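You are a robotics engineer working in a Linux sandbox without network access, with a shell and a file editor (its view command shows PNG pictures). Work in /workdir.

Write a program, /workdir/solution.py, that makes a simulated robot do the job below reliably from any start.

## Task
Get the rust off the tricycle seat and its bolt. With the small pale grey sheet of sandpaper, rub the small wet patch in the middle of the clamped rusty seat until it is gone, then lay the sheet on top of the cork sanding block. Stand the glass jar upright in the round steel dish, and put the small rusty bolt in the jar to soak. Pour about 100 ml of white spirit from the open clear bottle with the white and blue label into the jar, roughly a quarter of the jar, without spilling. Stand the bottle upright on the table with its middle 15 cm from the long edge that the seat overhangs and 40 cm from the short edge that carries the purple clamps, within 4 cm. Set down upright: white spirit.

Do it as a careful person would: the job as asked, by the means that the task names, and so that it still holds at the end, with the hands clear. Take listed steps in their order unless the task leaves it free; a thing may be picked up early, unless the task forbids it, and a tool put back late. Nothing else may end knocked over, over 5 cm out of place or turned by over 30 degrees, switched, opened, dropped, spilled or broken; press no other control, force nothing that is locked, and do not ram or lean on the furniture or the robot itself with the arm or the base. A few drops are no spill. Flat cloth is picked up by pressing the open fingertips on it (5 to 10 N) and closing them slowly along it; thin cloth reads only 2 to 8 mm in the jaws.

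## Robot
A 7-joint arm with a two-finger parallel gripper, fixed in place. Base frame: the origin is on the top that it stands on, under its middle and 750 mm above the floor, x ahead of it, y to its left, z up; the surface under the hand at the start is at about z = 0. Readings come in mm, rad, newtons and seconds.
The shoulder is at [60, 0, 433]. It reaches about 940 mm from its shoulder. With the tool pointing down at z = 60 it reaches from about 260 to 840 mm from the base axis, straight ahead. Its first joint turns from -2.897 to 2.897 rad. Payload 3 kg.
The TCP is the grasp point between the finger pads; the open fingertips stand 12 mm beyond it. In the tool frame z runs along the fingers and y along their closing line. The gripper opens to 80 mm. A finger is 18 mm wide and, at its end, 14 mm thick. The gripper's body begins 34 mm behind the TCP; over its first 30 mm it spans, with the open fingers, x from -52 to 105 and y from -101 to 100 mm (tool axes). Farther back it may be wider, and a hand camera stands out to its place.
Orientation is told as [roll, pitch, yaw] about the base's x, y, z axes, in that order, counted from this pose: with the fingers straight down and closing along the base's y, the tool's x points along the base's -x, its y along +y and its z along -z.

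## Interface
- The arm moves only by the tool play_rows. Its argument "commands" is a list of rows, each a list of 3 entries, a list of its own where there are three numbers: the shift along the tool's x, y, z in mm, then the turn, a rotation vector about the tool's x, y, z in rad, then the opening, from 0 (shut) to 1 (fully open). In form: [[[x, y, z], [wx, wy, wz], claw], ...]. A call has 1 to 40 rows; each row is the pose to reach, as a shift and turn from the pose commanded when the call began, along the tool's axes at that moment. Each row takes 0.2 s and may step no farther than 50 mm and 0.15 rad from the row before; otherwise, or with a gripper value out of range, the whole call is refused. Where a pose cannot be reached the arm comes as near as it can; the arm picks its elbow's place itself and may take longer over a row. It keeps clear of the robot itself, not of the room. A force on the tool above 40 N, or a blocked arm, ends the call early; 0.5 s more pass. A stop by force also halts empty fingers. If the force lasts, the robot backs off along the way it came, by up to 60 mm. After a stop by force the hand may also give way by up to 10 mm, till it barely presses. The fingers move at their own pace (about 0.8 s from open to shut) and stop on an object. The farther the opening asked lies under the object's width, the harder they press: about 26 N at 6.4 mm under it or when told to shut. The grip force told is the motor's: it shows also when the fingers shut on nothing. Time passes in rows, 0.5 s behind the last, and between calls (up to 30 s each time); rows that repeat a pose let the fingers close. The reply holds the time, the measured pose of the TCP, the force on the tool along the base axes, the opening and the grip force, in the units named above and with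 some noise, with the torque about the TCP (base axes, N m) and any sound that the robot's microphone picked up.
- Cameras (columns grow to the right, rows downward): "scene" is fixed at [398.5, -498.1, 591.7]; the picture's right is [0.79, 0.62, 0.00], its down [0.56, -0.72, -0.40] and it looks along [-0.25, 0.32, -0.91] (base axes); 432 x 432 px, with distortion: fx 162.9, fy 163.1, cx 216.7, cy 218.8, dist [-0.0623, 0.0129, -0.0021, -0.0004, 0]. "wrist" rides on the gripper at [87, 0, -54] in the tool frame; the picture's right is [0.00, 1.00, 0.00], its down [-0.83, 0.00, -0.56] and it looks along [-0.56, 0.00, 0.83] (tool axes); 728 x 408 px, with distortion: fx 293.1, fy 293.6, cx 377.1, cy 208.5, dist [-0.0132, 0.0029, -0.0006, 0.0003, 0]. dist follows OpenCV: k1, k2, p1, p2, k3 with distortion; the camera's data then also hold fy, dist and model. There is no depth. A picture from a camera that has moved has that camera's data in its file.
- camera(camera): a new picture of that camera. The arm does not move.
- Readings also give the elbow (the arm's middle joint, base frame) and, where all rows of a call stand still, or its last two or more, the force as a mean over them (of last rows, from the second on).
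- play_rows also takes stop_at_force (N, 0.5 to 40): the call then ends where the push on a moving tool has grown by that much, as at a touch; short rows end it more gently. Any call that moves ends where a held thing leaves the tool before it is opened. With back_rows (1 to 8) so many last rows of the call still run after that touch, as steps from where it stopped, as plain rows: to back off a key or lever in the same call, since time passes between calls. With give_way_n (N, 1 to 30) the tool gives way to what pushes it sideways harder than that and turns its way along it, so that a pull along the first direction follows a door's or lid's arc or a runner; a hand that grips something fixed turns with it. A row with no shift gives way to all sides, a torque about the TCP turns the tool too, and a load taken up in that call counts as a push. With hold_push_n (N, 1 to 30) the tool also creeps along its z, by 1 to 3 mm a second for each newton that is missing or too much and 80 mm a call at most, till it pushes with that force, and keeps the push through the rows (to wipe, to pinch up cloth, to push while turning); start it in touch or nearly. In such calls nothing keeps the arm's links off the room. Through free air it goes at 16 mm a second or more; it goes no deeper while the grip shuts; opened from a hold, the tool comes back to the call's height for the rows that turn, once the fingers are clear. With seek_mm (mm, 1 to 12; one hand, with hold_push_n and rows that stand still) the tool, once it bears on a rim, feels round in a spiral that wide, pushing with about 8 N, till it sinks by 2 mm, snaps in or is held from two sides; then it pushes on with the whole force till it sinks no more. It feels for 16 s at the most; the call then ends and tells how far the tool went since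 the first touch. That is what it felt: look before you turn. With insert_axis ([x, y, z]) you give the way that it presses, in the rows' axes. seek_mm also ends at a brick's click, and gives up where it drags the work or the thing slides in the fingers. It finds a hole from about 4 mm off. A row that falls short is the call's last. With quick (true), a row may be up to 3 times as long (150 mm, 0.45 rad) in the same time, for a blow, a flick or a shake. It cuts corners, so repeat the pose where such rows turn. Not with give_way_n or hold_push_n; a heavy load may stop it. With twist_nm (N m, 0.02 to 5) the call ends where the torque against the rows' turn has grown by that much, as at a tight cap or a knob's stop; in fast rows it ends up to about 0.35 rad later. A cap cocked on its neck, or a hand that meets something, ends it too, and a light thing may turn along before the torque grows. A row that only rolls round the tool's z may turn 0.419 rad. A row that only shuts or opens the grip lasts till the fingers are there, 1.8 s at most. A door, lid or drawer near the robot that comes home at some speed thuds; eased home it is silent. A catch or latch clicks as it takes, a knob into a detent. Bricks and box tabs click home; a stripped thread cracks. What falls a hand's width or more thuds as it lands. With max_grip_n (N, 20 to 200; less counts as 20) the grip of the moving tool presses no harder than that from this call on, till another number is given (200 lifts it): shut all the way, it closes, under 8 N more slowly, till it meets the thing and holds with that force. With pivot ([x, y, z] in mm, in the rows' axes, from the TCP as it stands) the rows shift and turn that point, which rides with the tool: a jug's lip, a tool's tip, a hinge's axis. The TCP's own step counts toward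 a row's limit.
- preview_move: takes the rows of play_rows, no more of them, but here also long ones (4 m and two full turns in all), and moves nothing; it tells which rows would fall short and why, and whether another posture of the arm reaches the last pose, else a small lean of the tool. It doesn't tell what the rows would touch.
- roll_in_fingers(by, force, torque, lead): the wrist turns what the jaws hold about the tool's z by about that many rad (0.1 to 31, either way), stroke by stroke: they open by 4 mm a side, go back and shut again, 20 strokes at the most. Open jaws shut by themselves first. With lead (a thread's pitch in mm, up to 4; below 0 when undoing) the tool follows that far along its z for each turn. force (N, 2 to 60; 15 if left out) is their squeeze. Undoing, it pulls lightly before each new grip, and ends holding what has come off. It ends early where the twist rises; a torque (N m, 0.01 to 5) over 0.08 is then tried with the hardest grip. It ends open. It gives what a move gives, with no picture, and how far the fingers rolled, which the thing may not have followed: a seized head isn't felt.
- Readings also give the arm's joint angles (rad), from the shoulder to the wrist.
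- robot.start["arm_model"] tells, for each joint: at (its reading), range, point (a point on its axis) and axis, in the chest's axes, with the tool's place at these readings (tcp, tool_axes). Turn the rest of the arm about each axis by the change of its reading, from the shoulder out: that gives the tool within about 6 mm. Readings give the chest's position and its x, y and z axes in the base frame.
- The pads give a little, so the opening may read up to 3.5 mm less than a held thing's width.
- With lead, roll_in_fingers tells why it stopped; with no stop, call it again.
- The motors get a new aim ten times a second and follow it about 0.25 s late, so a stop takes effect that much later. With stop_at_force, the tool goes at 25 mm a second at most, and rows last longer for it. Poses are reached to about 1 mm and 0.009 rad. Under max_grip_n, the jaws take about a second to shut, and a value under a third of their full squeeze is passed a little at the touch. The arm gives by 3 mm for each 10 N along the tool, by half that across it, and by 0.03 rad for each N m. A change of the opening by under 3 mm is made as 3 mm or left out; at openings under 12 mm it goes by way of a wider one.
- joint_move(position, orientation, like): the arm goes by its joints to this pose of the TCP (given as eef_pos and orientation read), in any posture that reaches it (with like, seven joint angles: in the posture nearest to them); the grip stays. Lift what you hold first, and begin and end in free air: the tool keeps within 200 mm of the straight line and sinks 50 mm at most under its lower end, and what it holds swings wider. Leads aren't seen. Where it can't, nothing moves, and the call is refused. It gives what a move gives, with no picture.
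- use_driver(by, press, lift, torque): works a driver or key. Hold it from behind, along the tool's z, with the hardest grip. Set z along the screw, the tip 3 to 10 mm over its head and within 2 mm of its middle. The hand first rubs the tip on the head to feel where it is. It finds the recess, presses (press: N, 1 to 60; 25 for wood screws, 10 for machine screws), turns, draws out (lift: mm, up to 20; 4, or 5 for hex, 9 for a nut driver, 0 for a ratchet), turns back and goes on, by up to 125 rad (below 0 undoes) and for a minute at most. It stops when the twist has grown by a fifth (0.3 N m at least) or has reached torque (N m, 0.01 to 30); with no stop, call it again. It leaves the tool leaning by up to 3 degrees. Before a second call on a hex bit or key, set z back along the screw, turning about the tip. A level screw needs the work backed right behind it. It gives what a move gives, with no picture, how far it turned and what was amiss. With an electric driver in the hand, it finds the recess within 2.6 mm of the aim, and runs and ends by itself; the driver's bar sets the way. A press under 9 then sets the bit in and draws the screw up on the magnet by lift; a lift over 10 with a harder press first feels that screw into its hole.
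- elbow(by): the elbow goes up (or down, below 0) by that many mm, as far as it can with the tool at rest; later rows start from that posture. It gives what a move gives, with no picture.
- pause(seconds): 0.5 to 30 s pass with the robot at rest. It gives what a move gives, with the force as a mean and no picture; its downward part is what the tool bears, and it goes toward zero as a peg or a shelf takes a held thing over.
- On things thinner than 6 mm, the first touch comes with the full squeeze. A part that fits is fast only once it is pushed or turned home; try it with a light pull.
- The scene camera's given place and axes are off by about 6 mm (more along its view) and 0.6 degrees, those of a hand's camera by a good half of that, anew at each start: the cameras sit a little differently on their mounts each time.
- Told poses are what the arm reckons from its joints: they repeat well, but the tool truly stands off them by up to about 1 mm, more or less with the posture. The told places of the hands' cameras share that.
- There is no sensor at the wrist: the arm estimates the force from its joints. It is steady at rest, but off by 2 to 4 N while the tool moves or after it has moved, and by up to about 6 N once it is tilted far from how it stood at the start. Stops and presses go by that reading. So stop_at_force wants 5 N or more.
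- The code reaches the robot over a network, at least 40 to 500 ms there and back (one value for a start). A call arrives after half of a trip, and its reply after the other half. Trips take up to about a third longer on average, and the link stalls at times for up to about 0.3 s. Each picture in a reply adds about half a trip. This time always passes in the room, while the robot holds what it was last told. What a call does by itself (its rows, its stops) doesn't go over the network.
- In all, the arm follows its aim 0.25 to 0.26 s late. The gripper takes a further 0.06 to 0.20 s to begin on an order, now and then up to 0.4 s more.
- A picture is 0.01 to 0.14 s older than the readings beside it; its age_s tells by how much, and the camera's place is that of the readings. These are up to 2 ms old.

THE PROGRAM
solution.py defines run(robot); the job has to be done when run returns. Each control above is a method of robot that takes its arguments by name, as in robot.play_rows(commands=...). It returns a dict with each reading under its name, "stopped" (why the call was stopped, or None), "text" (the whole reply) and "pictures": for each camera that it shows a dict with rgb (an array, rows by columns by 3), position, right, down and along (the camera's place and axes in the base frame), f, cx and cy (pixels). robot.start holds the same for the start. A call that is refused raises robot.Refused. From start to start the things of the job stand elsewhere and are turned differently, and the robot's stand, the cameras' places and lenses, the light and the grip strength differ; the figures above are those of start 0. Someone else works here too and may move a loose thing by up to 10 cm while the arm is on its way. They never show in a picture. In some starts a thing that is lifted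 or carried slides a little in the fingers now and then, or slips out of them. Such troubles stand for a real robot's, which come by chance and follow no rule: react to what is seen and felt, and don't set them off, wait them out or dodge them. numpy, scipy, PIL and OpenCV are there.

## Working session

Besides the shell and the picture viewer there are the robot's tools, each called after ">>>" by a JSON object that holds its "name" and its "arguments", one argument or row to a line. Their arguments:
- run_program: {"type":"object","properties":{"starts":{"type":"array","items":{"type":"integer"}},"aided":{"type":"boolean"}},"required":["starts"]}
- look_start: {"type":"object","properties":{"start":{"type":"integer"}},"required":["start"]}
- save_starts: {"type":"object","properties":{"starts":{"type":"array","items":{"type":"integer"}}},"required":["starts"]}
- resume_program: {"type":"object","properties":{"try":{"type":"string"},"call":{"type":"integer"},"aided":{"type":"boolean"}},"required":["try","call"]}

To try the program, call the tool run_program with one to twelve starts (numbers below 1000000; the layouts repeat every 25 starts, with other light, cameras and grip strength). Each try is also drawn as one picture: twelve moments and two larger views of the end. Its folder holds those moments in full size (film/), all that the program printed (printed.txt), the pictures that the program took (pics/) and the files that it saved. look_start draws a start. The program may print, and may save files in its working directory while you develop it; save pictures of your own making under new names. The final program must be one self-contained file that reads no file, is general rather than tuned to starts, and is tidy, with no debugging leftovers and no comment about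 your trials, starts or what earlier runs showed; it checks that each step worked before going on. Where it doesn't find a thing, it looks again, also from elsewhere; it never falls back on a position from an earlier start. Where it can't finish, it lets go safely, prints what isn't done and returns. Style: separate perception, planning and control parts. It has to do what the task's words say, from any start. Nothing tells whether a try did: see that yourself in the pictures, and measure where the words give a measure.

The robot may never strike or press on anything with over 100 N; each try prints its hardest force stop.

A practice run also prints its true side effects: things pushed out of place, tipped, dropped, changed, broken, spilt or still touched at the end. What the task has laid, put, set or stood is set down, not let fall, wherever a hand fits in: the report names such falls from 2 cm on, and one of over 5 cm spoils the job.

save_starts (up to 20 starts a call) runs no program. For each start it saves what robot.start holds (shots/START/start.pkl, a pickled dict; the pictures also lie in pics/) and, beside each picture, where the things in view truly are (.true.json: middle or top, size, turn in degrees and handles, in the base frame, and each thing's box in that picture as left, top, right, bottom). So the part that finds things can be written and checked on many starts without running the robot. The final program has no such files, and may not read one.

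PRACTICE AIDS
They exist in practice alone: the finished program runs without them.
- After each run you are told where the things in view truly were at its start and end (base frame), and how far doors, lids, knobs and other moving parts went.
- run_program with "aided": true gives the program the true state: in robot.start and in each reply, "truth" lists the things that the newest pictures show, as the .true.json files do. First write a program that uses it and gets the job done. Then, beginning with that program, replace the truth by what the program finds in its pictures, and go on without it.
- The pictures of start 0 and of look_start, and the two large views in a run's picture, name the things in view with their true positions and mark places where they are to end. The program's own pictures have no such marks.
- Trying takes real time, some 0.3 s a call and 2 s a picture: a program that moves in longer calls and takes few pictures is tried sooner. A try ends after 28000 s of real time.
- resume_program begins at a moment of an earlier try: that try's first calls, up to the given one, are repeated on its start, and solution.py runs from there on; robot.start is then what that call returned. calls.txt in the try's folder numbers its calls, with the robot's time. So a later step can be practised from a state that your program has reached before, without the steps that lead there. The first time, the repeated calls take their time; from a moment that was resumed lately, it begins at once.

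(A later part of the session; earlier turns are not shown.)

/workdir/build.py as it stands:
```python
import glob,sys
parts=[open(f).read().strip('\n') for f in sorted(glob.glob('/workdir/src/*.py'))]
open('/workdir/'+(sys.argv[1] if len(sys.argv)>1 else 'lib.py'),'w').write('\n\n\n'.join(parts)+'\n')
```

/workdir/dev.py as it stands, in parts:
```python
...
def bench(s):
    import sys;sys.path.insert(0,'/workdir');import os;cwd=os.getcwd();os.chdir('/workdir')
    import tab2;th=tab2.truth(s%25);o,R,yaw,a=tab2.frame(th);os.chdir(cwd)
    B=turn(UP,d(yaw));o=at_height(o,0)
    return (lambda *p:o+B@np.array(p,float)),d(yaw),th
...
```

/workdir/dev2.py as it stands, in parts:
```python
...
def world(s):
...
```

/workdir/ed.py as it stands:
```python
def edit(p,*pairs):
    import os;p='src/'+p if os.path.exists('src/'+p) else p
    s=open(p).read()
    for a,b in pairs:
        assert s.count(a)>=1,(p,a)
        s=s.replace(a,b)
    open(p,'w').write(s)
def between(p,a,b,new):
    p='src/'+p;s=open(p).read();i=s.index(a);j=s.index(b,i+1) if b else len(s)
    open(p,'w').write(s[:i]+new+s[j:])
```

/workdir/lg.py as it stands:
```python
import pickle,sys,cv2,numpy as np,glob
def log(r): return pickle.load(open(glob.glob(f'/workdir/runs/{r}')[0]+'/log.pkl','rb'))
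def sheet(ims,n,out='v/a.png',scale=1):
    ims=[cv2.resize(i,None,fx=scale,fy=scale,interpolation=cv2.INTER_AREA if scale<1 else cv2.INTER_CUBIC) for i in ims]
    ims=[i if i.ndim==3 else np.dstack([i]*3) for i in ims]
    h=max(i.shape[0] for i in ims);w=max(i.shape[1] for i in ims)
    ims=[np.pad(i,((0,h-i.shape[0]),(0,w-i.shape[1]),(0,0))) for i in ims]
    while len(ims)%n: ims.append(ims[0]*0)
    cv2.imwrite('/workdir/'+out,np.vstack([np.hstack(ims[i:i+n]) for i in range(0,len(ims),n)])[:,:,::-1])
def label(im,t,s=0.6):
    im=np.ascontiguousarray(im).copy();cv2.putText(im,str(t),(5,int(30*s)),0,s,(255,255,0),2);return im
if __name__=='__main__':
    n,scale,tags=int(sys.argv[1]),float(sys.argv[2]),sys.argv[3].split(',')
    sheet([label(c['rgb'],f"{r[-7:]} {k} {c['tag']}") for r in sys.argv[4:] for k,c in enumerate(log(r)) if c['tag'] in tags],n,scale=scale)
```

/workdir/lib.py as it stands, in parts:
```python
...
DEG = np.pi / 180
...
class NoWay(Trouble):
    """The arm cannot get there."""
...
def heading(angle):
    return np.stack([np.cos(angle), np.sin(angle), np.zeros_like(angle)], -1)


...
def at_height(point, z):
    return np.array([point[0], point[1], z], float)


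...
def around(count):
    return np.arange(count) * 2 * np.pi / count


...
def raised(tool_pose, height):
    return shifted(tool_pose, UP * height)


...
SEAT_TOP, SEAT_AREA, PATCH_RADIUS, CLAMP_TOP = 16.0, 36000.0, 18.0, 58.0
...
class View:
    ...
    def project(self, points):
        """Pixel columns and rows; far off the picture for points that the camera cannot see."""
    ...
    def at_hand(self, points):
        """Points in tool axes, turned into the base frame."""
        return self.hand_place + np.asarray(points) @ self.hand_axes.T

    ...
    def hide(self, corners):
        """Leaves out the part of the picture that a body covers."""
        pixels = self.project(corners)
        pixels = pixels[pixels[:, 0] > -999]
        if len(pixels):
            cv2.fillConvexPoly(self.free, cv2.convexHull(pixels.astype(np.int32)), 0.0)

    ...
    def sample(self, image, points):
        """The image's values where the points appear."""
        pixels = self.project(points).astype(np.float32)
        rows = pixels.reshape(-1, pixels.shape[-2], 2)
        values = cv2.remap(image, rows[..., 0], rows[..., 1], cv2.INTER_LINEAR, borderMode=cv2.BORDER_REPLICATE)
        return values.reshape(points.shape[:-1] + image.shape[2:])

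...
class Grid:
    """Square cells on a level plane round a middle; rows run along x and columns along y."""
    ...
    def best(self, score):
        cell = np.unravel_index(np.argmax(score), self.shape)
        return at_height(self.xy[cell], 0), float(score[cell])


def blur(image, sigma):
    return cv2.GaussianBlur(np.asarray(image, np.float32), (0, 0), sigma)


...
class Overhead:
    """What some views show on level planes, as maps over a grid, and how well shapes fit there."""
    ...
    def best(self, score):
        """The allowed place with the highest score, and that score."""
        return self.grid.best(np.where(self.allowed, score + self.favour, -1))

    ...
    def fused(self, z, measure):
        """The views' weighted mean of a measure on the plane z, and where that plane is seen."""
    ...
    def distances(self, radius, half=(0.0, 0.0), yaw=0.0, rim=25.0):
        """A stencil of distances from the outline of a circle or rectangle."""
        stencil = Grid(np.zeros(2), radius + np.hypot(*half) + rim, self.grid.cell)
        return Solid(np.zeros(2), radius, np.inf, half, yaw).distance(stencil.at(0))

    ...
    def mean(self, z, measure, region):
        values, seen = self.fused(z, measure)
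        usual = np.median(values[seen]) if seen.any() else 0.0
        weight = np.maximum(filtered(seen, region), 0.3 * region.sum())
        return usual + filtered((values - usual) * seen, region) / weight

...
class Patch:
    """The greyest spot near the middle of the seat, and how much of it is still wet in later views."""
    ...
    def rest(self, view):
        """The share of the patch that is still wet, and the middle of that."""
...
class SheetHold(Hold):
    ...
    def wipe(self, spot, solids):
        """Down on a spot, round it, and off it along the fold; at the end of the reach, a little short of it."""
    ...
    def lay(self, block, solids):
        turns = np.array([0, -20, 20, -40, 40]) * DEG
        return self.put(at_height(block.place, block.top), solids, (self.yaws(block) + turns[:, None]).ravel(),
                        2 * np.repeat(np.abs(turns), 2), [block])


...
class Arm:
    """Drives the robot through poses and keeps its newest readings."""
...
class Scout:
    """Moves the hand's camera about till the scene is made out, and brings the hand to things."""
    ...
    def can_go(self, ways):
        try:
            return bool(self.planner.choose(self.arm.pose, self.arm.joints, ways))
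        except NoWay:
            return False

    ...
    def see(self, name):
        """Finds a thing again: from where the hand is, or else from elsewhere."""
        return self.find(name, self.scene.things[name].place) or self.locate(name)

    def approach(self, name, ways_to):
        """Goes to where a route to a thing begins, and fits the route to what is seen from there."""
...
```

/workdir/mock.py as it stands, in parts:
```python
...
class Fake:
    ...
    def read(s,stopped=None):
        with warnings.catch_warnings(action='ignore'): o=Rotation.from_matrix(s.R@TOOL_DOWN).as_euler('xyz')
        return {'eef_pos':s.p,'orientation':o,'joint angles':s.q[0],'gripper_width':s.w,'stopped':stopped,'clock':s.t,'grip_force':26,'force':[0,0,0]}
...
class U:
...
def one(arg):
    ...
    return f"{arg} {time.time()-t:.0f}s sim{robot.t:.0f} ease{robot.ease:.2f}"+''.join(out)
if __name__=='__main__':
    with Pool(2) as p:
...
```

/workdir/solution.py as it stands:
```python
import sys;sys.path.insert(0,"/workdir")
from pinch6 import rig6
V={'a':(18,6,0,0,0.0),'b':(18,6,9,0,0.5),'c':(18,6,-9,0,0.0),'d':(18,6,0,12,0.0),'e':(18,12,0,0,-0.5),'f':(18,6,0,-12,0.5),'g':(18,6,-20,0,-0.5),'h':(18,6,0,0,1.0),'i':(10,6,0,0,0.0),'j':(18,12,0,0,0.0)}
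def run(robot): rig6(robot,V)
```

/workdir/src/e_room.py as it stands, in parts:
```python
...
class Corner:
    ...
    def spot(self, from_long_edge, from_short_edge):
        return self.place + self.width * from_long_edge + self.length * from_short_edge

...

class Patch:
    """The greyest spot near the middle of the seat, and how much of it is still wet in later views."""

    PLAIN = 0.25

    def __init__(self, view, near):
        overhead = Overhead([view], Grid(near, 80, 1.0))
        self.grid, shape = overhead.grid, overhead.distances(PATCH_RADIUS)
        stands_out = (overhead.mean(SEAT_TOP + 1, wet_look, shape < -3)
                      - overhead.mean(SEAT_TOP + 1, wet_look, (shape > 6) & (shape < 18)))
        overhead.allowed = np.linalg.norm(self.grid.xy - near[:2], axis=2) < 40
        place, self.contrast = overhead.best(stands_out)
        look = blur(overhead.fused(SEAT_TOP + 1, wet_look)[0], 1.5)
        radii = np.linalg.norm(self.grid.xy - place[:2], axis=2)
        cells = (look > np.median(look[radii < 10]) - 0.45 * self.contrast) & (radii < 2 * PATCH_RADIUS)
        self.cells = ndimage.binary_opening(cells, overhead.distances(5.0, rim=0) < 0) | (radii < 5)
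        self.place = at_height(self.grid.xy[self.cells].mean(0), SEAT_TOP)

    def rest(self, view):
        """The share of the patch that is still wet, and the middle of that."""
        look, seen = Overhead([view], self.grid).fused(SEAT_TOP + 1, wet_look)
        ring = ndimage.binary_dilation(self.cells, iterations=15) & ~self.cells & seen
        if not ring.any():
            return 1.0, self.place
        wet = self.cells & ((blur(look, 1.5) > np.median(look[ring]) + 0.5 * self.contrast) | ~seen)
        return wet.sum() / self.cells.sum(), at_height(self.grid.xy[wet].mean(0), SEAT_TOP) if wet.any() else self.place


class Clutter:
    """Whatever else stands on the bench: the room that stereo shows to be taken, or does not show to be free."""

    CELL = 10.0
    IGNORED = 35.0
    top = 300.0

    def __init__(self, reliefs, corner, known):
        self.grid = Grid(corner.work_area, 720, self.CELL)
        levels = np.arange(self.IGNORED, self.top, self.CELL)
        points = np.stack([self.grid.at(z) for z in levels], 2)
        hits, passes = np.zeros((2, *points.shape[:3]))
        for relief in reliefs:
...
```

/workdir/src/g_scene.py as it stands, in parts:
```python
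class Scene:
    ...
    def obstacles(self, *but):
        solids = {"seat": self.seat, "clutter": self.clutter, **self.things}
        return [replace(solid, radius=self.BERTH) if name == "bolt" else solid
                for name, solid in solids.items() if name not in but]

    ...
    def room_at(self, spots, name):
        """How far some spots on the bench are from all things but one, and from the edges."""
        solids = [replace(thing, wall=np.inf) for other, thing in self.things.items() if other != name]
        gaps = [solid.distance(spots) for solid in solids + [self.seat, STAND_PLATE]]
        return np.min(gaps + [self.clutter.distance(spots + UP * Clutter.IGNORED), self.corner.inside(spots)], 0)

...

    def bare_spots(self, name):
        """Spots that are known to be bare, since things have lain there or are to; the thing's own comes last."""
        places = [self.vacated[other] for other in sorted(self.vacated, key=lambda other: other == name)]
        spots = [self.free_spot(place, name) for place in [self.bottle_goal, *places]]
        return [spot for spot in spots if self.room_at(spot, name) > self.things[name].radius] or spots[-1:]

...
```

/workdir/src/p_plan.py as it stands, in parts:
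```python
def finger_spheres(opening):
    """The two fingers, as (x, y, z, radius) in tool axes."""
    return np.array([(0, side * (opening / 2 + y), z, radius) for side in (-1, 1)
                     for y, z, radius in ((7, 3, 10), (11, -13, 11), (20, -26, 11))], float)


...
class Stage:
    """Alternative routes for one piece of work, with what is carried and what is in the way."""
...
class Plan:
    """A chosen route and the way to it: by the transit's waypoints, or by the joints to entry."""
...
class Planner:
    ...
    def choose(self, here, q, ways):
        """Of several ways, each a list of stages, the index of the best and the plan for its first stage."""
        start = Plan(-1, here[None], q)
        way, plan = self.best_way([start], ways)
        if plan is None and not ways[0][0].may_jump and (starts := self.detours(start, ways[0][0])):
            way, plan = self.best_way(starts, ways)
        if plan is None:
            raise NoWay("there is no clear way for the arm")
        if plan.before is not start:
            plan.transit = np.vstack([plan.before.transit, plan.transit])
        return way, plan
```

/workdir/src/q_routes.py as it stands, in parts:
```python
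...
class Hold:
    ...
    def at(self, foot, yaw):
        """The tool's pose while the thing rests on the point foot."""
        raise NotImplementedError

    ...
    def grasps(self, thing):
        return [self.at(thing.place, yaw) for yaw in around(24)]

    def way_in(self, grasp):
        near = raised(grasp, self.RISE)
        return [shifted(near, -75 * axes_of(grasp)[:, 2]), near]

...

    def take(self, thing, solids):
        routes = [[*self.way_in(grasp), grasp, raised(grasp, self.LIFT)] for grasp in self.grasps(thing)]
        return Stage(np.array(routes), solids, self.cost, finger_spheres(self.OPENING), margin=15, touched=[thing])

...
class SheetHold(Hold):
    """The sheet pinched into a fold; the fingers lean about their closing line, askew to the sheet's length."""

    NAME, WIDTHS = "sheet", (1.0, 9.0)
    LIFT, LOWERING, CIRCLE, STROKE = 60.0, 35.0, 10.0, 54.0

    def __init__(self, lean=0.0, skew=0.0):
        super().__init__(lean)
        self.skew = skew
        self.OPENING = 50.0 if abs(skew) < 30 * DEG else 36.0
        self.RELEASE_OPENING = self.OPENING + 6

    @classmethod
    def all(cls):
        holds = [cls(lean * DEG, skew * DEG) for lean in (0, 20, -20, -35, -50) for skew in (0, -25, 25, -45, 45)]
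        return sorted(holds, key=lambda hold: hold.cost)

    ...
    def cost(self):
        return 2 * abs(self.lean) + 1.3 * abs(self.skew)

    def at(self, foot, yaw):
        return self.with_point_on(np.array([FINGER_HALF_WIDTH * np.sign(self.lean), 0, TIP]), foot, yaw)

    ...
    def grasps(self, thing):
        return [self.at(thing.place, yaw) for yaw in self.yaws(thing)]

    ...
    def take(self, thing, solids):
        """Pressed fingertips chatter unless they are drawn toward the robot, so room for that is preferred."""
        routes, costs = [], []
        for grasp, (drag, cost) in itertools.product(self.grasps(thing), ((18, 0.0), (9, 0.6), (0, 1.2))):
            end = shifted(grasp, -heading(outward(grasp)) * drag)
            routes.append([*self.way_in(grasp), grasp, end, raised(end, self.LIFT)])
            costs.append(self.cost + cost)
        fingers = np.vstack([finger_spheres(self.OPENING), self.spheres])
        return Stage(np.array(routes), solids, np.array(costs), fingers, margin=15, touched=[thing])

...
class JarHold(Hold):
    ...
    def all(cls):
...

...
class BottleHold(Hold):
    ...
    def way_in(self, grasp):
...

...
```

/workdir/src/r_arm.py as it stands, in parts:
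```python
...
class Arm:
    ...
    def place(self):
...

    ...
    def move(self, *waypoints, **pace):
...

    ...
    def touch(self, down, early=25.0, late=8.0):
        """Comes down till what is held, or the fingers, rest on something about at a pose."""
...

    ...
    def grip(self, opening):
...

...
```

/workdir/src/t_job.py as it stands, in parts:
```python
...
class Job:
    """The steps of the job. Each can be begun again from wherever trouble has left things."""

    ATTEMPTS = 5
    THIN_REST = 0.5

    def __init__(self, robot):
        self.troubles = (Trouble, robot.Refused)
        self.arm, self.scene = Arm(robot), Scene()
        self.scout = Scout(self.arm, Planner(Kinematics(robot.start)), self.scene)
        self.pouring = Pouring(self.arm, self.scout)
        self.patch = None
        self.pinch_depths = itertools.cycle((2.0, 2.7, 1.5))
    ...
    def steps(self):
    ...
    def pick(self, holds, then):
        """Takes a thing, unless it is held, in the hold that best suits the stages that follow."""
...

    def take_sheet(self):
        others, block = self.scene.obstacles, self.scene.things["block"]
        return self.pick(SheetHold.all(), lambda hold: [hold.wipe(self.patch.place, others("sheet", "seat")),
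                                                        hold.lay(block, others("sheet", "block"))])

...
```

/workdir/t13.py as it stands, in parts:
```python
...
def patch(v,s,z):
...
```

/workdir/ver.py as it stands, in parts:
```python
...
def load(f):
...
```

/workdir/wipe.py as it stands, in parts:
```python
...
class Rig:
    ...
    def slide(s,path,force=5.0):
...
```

```bash
cd /workdir; cp -r src old/src_ctx11 ; python - <<'E'
from ed import *
edit('q_routes.py',
("""    LIFT, LOWERING, CIRCLE, STROKE = 60.0, 35.0, 10.0, 54.0
""","""    LIFT, LOWERING, CIRCLE, STROKE = 60.0, 35.0, 10.0, 54.0
    DRAGS, SLIDE_OPENING = ((18, 0.0), (9, 0.6), (0, 1.2)), 18.0
"""),
("return 2 * abs(self.lean) + 1.3 * abs(self.skew)","return 2 * abs(self.lean) + 2.2 * abs(self.skew)"),
("""    def take(self, thing, solids):
        \"\"\"Pressed fingertips""","""    def slide(self, thing, moved, solids):
        \"\"\"The fingertips, pressed on the flat sheet, shift and turn it on the bench.\"\"\"
        ends = [(self.at(thing.place, yaw), self.at(moved.place, yaw + moved.yaw - thing.yaw)) for yaw in around(24)]
        routes = [[*self.way_in(first), first, last, raised(last, self.LIFT)] for first, last in ends]
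        return Stage(np.array(routes), solids, 0.0, finger_spheres(self.SLIDE_OPENING), margin=15, touched=[thing])

    def take(self, thing, solids, drags=DRAGS):
        \"\"\"Pressed fingertips"""),
("itertools.product(self.grasps(thing), ((18, 0.0), (9, 0.6), (0, 1.2)))","itertools.product(self.grasps(thing), drags)"))
edit('g_scene.py',
("""    def bare_spots(self, name):""","""    def slides(self, name):
        \"\"\"A flat thing as it would lie after short moves over the bench that sweep nothing along.\"\"\"
        thing = self.things[name]
        outline = np.array(list(itertools.product(np.linspace(-1, 1, 9), (-1, 0, 1)))) * thing.half

        def room(shift, turn):
            points = thing.place + shift + outline @ heading(thing.yaw + turn + np.array([0, np.pi / 2]))
            return self.room_at(points, name).min()

        needed, moves = min(room(0.0, 0.0) - 1, 10.0), [(np.zeros(3), turn * DEG) for turn in (60, -60, 35, -35)]
        moves += itertools.product(heading(around(8)) * 45, np.array([0, 40, -40]) * DEG)
        return [replace(thing, place=thing.place + shift, yaw=thing.yaw + turn) for shift, turn in moves
                if all(room(share * shift, share * turn) > needed for share in np.linspace(0.1, 1, 10))]

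    def bare_spots(self, name):"""))
edit('p_plan.py',
("""        start = Plan(-1, here[None], q)
        way, plan""","""        if not ways:
            raise NoWay("there is no room for the work")
        start = Plan(-1, here[None], q)
        way, plan"""))
edit('t_job.py',
("""    def take_sheet(self):
        others, block = self.scene.obstacles, self.scene.things["block"]
""","""    def sheet_is_hemmed_in(self):
        \"\"\"Whether the hand lacks the room to pinch the sheet along its length, where it lies on the bench.\"\"\"
        sheet, solids = self.scene.things["sheet"], self.scene.obstacles("sheet")
        ways = [[hold.take(sheet, solids, hold.DRAGS[:1])] for hold in SheetHold.all() if not hold.skew]
        return self.scout.hold is None and sheet.place[2] == 0 and not self.scout.can_go(ways)

    def slide_sheet(self):
        arm, hold, solids = self.arm, SheetHold(), self.scene.obstacles("sheet")
        arm.grip(hold.SLIDE_OPENING)
        _, (_, near, first, last, lifted) = self.scout.approach("sheet", lambda sheet: [
            [hold.slide(sheet, moved, solids), hold.take(moved, solids, hold.DRAGS[:1])]
            for moved in self.scene.slides("sheet")])
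        arm.move(near, step=25)
        arm.touch(first, 6)
        pressed = raised(np.array([first, last]), arm.place[2] - first[2] - 1.0)
        arm.move(pressed, raised(pressed[1], 15), step=5)
        arm.move(lifted, step=15)
        self.scout.see("sheet")

    def take_sheet(self):
        with suppress(NoWay):
            for _ in range(2):
                if self.sheet_is_hemmed_in():
                    self.slide_sheet()
        others, block = self.scene.obstacles, self.scene.things["block"]
"""))
E
python build.py
cat > mock2.py <<'E'
import mock,sys,lib
from mock import *
st=Job.steps.fget;Job.steps=property(lambda s:st(s)[:3])
pinch=Arm.pinch;LOG=[];take=Job.take_sheet;slide=Job.slide_sheet;sl=SheetHold.slide;app=Scout.approach
def t(s,drag,depth): LOG.append(f"drag{np.linalg.norm(drag):.0f} lean{s.angles[1]/DEG:.0f} open{s.opening:.0f}");pinch(s,drag,depth)
Arm.pinch=t
def tk(s):
    new=s.scout.hold is None;h=take(s)
    if new: LOG.append(f'skew{h.skew/DEG:.0f}')
    return h
Job.take_sheet=tk
def ap(s,name,ways):
    r=app(s,name,ways);s.last=r[1];return r
Scout.approach=ap
def sli(s):
    slide(s);_,_,a,b,_=s.scout.last;sh=s.scene.things['sheet'];s.scene.things['sheet']=replace(sh,place=sh.place+(b-a)[:3],yaw=sh.yaw+(b-a)[3]);LOG.append(f'slide{(b-a)[:2].round()} {(b-a)[3]/DEG:.0f}')
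Job.slide_sheet=sli
U.covers=lambda s,p:np.zeros(len(p))
def two(a): LOG.clear();return one(a)+'  '+' '.join(LOG)
if __name__=='__main__':
    with Pool(2) as p:
        for o in p.imap(two,sys.argv[1:]): print(o,flush=True)
E
export OMP_NUM_THREADS=1 OPENBLAS_NUM_THREADS=1; time python mock2.py $(seq 0 24) | sed 's/FAIL(the sheet does not lie well on the block)//'
```

```text
0 10s sim78 ease0.69 rub_p:...... lay_s:.  drag18 lean0 open50 skew0
1 12s sim83 ease0.93 rub_p:...... lay_s:.  drag18 lean0 open50 skew0
2 110s sim95 ease0.43 rub_p:...5!j!. lay_s:.  drag18 lean-35 open50 skew0
3 11s sim94 ease0.61 rub_p:.1..... lay_s:.  slide[45.  0.] 0 drag18 lean0 open50 skew0
4 27s sim87 ease0.48 rub_p:...... lay_s:j!  drag18 lean0 open50 skew0
5 12s sim83 ease0.53 rub_p:...... lay_s:.  drag18 lean0 open50 skew0
6 14s sim92 ease0.79 rub_p:.1..... lay_s:.  slide[0. 0.] -60 drag18 lean0 open50 skew0
7 11s sim82 ease0.47 rub_p:...... lay_s:.  drag18 lean0 open50 skew0
8 23s sim103 ease0.34 rub_p:.4.j... lay_s:.  slide[ 0. 45.] 40 drag18 lean0 open50 skew0
9 15s sim79 ease0.63 rub_p:...... lay_s:.  drag18 lean0 open50 skew0
10 38s sim86 ease0.79 rub_p:.18..... lay_s:.  slide[  0. -45.] 0 drag18 lean0 open50 skew0
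11 14s sim76 ease0.81 rub_p:.1.1.... lay_s:.  drag9 lean0 open50 skew0
12 8s sim82 ease0.28 rub_p:...... lay_s:.  drag18 lean0 open50 skew0
13 13s sim88 ease0.84 rub_p:...j... lay_s:.  drag18 lean0 open50 skew0
14 13s sim77 ease0.71 rub_p:...... lay_s:.  drag18 lean0 open50 skew0
15 27s sim89 ease1.03 rub_p:.2.2.2..j. lay_s:.  drag18 lean-20 open50 skew0
16 13s sim77 ease1.01 rub_p:...... lay_s:.  drag18 lean0 open50 skew0
17 13s sim86 ease0.53 rub_p:.1..... lay_s:.  slide[0. 0.] -60 drag18 lean0 open50 skew0
18 13s sim79 ease1.00 rub_p:...... lay_s:.  drag18 lean0 open50 skew0
19 14s sim77 ease1.03 rub_p:.2.2.... lay_s:.  drag9 lean0 open50 skew0
20 12s sim77 ease0.83 rub_p:...... lay_s:.  drag18 lean0 open50 skew0
21 13s sim93 ease1.00 rub_p:.3!3!5!.. lay_s:.  drag18 lean-35 open50 skew0
22 13s sim78 ease1.03 rub_p:...... lay_s:.  drag18 lean0 open50 skew0
23 23s sim88 ease0.45 rub_p:.6..... lay_s:.  slide[  0. -45.] 0 drag18 lean0 open50 skew0
24 13s sim80 ease0.34 rub_p:.2.2.!.. lay_s:.  drag18 lean0 open50 skew0
real	4m7.467s
user	7m55.111s
sys	0m4.749s
```

```bash
cd /workdir; python - <<'E'
from ed import *
between('t_job.py','    def sheet_is_hemmed_in','        arm.move(near, step=25)\n        arm.touch(first, 6)','''    def room_to_pinch(self, sheet):
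        """Whether the upright hand could pinch the sheet along its length, with the full drag."""
        return self.scout.can_go([[SheetHold().take(sheet, self.scene.obstacles("sheet"), SheetHold.DRAGS[:1])]])

    def slide_sheet(self):
        """Shifts or turns the sheet on the bench to where there is room to pinch it."""
        arm, hold, solids = self.arm, SheetHold(), self.scene.obstacles("sheet")

        def ways(sheet):
            return [[hold.slide(sheet, moved, solids), hold.take(moved, solids, hold.DRAGS[:1])]
                    for moved in itertools.islice(filter(self.room_to_pinch, self.scene.slides("sheet")), 8)]

        arm.grip(hold.SLIDE_OPENING)
        _, (_, near, first, last, lifted) = self.scout.approach("sheet", ways)
''')
edit('t_job.py',("""        with suppress(NoWay):
            for _ in range(2):
                if self.sheet_is_hemmed_in():
                    self.slide_sheet()
        others, block = self.scene.obstacles, self.scene.things["block"]
        return self.pick(SheetHold.all(), lambda hold: [hold.wipe(self.patch.place, others("sheet", "seat")),
                                                        hold.lay(block, others("sheet", "block"))])
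""","""        others, things = self.scene.obstacles, self.scene.things
        with suppress(NoWay):
            for _ in range(2):
                if self.scout.hold or things["sheet"].place[2] > 0 or self.room_to_pinch(things["sheet"]):
                    break
                self.slide_sheet()
        return self.pick(SheetHold.all(), lambda hold: [hold.wipe(self.patch.place, others("sheet", "seat")),
                                                        hold.lay(things["block"], others("sheet", "block"))])
"""))
E
python build.py; export OMP_NUM_THREADS=1 OPENBLAS_NUM_THREADS=1; time python mock2.py 3 6 8 10 11 15 17 19 21 23 24 4| sed 's/FAIL(the sheet does not lie well on the block)//'; sed 's/^def two/SheetHold.cost=property(lambda s:2*abs(s.lean)+1.3*abs(s.skew))\ndef two/' mock2.py > mock2b.py; python mock2b.py 2
```

```text
3 14s sim94 ease0.61 rub_p:.!.......1..... lay_s:.  slide[45.  0.] 0 drag18 lean0 open50 skew0
6 16s sim92 ease0.79 rub_p:.!.......1..... lay_s:.  slide[0. 0.] -60 drag18 lean0 open50 skew0
8 14s sim103 ease0.34 rub_p:...j!.j... lay_s:.  slide[ 0. 45.] 40 drag18 lean0 open50 skew0
10 23s sim99 ease0.70 rub_p:....j.....6j...j.. lay_s:.  slide[-32. -32.] 40 drag18 lean0 open50 skew0
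11 13s sim76 ease0.81 rub_p:..... lay_s:.  drag9 lean0 open50 skew0
15 27s sim89 ease1.03 rub_p:..2..j. lay_s:.  drag18 lean-20 open50 skew0
17 16s sim86 ease0.53 rub_p:......!..... lay_s:.  slide[0. 0.] -60 drag18 lean0 open50 skew0
19 13s sim77 ease1.03 rub_p:..... lay_s:.  drag9 lean0 open50 skew0
21 22s sim94 ease1.00 rub_p:.....j..5!.. lay_s:.  drag18 lean-35 open50 skew0
23 21s sim88 ease0.45 rub_p:...!.....3..... lay_s:.  slide[  0. -45.] 0 drag18 lean0 open50 skew0
24 12s sim80 ease0.34 rub_p:.!!.. lay_s:.  drag18 lean0 open50 skew0
4 28s sim87 ease0.48 rub_p:..... lay_s:j!  drag18 lean0 open50 skew0
2 111s sim96 ease0.43 rub_p:..18!j!. lay_s:.  drag18 lean-35 open50 skew25
real	1m59.470s
user	3m34.173s
sys	0m1.524s
```

```bash
cd /workdir; grep -n "def greyness" -B1 -A10 src/*.py | cut -d- -f3- ; cat > rs.py <<'E'
"""rs.py run...: seat views of self-contained runs, with wet_look maps"""
from ver import *
def views(run):
    S=int(run.split('start')[-1]);W,yaw,th,_=world(S);fs=sorted(glob.glob(run+'/pics/*wrist.json'));P=W(-619,239,17);out=[]
    for f in fs:
        c=json.load(open(f));p=np.array(c['position'])
        if np.linalg.norm(p-P)<215 and p[2]<150:
            v=load(f)
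            if np.abs((v.project(np.array([P]))[0]-[364,204])/[364,204]).max()<0.7: out.append(v)
    return S,W,out
if __name__=='__main__':
    ims=[]
    for run in sorted(sum([glob.glob(f'runs/{a}*') for a in sys.argv[1:]],[])):
        S,W,V=views(run);p=Patch(V[0],W(-622,240,16))
        for v in (V[0],V[-1]):
            if v is not V[0]: v.hide(v.at_hand(SheetHold().bulk))
            rgb=v.sample(v.rgb,p.grid.at(17)).clip(0,255).astype(np.uint8)
            look,seen=Overhead([v],p.grid).fused(SEAT_TOP+1,wet_look);ring=ndimage.binary_dilation(p.cells,iterations=15)&~p.cells&seen
            m=((blur(look,1.5)-np.median(look[ring]))/p.contrast*128+64).clip(0,255).astype(np.uint8);m=np.dstack([m]*3);m[...,0][m[...,0]>128]=255;m[~seen]=(0,0,90);m[p.cells&~ndimage.binary_erosion(p.cells)]=(0,255,0)
            ims+=[label(rgb,f'{S} n{len(V)} c{p.contrast:.2f} r{p.rest(v)[0]:.2f}',0.35),m]
    sheet(ims,8,scale=1.1)
E
export OMP_NUM_THREADS=1 OPENBLAS_NUM_THREADS=1; python rs.py 068 069
```

```text
src/d_find.py:96:def greyness(view, points, cell):
    """Blue against red: low on wood, rust and cork."""
    return view.sample(view.tint, points) @ [-1.0, 1.0]


def redness(view, points, cell):
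    return view.sample(view.tint, points)[..., 0]


def purple(view, points, cell):
    red, blue = np.moveaxis(view.sample(view.tint, points), -1, 0)
```

View /workdir/v/a.png

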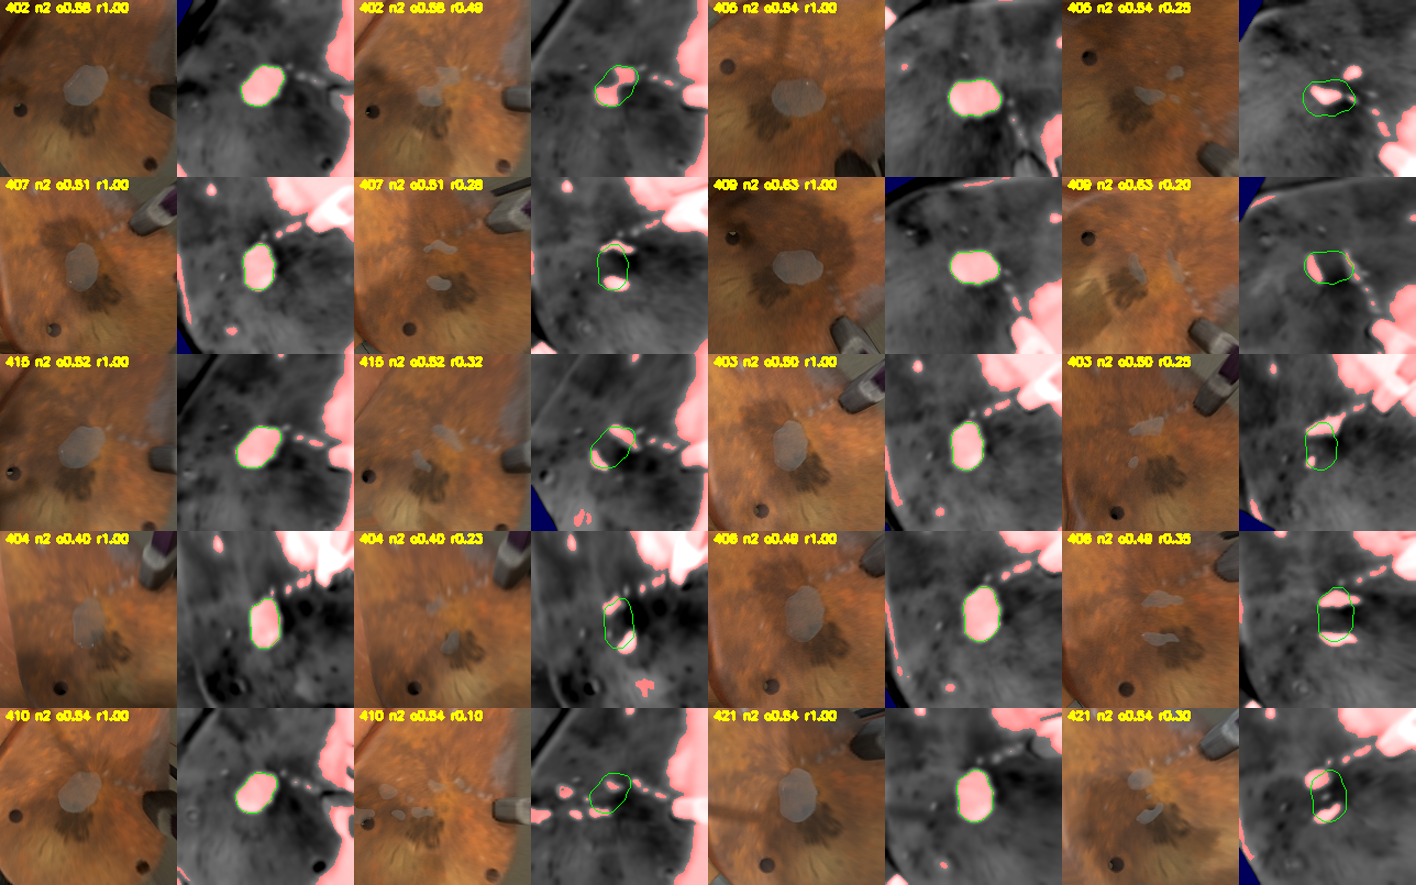

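```bash
cd /workdir; python - <<'E'
from ed import *
between('e_room.py','class Patch:','class Clutter:','''class Patch:
    """The greyest spot near the middle of the seat, and what is still wet in and about it in later views."""

    PLAIN, REACH = 0.25, 80.0

    def __init__(self, view, near):
        overhead = Overhead([view], Grid(near, 40 + self.REACH, 1.0))
        self.grid, shape = overhead.grid, overhead.distances(PATCH_RADIUS)
        stands_out = (overhead.mean(SEAT_TOP + 1, wet_look, shape < -3)
                      - overhead.mean(SEAT_TOP + 1, wet_look, (shape > 6) & (shape < 18)))
        overhead.allowed = np.linalg.norm(self.grid.xy - near[:2], axis=2) < 40
        place, self.contrast = overhead.best(stands_out)
        look, seen = self.look(view)
        radii = np.linalg.norm(self.grid.xy - place[:2], axis=2)
        grey = look > np.median(look[radii < 10]) - 0.45 * self.contrast
        self.cells = ndimage.binary_opening(grey & (radii < 2 * PATCH_RADIUS), overhead.distances(5.0, rim=0) < 0)
        self.cells |= radii < 5
        self.place = at_height(self.grid.xy[self.cells].mean(0), SEAT_TOP)
        self.ring = ndimage.binary_dilation(self.cells, iterations=15) & ~self.cells
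        self.rust = self.ring | (radii < self.REACH) & (ndimage.distance_transform_edt(seen & ~grey) > 10)

    def look(self, view):
        look, seen = Overhead([view], self.grid).fused(SEAT_TOP + 1, wet_look)
        return blur(look, 1.5), seen

    def rest(self, view):
        """The wet area as a share of the patch, and the middle of the largest wet spot."""
        look, seen = self.look(view)
        if not (self.ring & seen).any():
            return 1.0, self.place
        grey = look > np.median(look[self.ring & seen]) + 0.5 * self.contrast
        wet = np.where(seen, grey & (self.cells | self.rust), self.cells)
        spots, count = ndimage.label(wet)
        if not count:
            return 0.0, self.place
        largest = spots == 1 + np.bincount(spots[wet] - 1).argmax()
        return wet.sum() / self.cells.sum(), at_height(self.grid.xy[largest].mean(0), SEAT_TOP)


''')
s=open('rs.py').read()
s=s.replace("m[p.cells&~ndimage.binary_erosion(p.cells)]=(0,255,0)","a=p.cells|p.rust;m[a&~ndimage.binary_erosion(a)]=(0,255,0)").replace("scale=1.1","scale=0.72").replace(",0.35)",",0.5)")
open('rs.py','w').write(s)
E
python build.py; export OMP_NUM_THREADS=1 OPENBLAS_NUM_THREADS=1; python rs.py 068 069
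```

```text
(no output)
```

View /workdir/v/a.png

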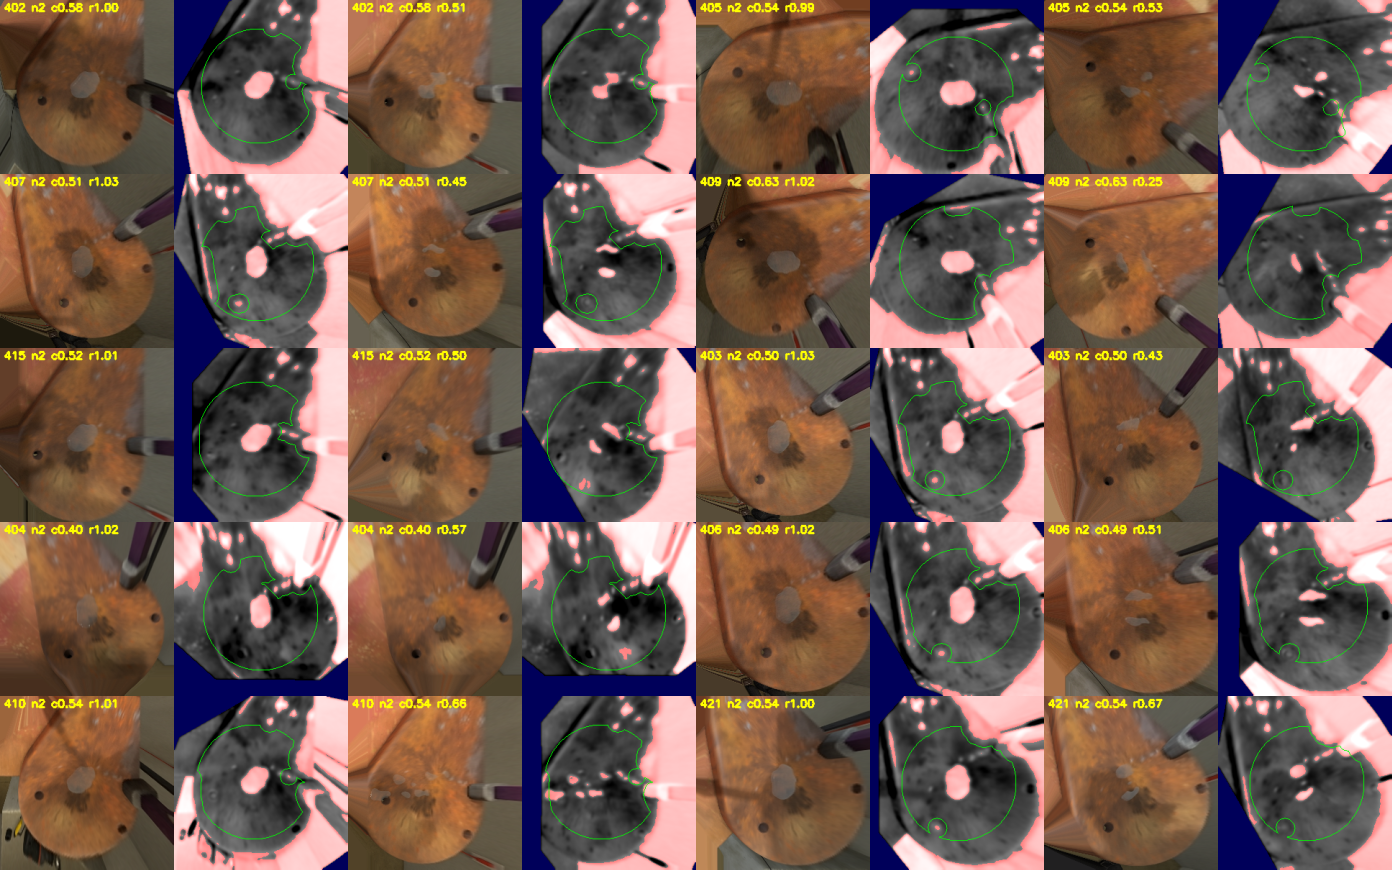

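```bash
cd /workdir; python - <<'E'
from ed import *
edit('e_room.py',("PLAIN, REACH = 0.25, 80.0","PLAIN, REACH, SMEARED = 0.25, 70.0, 0.6"),
('"""The wet area as a share of the patch, and the middle of the largest wet spot."""','"""The wet area as a share of the patch, with smears beside it counting less, and the largest spot\'s middle."""'),
("""        return wet.sum() / self.cells.sum(), at_height(self.grid.xy[largest].mean(0), SEAT_TOP)
""","""        share = np.where(self.cells, 1.0, self.SMEARED)[wet].sum() / self.cells.sum()
        return share, at_height(self.grid.xy[largest].mean(0), SEAT_TOP)
"""))
edit('t_job.py',("THIN_REST = 0.5","THIN_REST = 0.55"))
E
python build.py; python build.py solution.py; awk 'length>120' solution.py; export OMP_NUM_THREADS=1 OPENBLAS_NUM_THREADS=1; python - <<'E'
from rs import *
for run in sorted(glob.glob('runs/06[89]*')):
    S,W,V=views(run);p=Patch(V[0],W(-622,240,16));v=V[-1];v.hide(v.at_hand(SheetHold().bulk));r,s=p.rest(v);print(S,round(r,2),(s-p.place).round(),(p.place-W(-619,239,16)).round())
E
```

```text
402 0.5 [ 2. -2.  0.] [-2.  0.  0.]
405 0.38 [-3. -3.  0.] [11.  2.  0.]
407 0.38 [15.  4.  0.] [ 1. -3.  0.]
409 0.23 [  2. -13.   0.] [4. 2. 0.]
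415 0.4 [-11.  10.   0.] [ 5. -4.  0.]
403 0.35 [-18.   4.   0.] [ 2. -3.  0.]
404 0.43 [18.  8.  0.] [3. 2. 0.]
406 0.45 [-14.   2.   0.] [-6. 10.  0.]
410 0.39 [ 20. -63.   0.] [-2. -5.  0.]
421 0.5 [-16. -11.   0.] [-1.  4.  0.]
```

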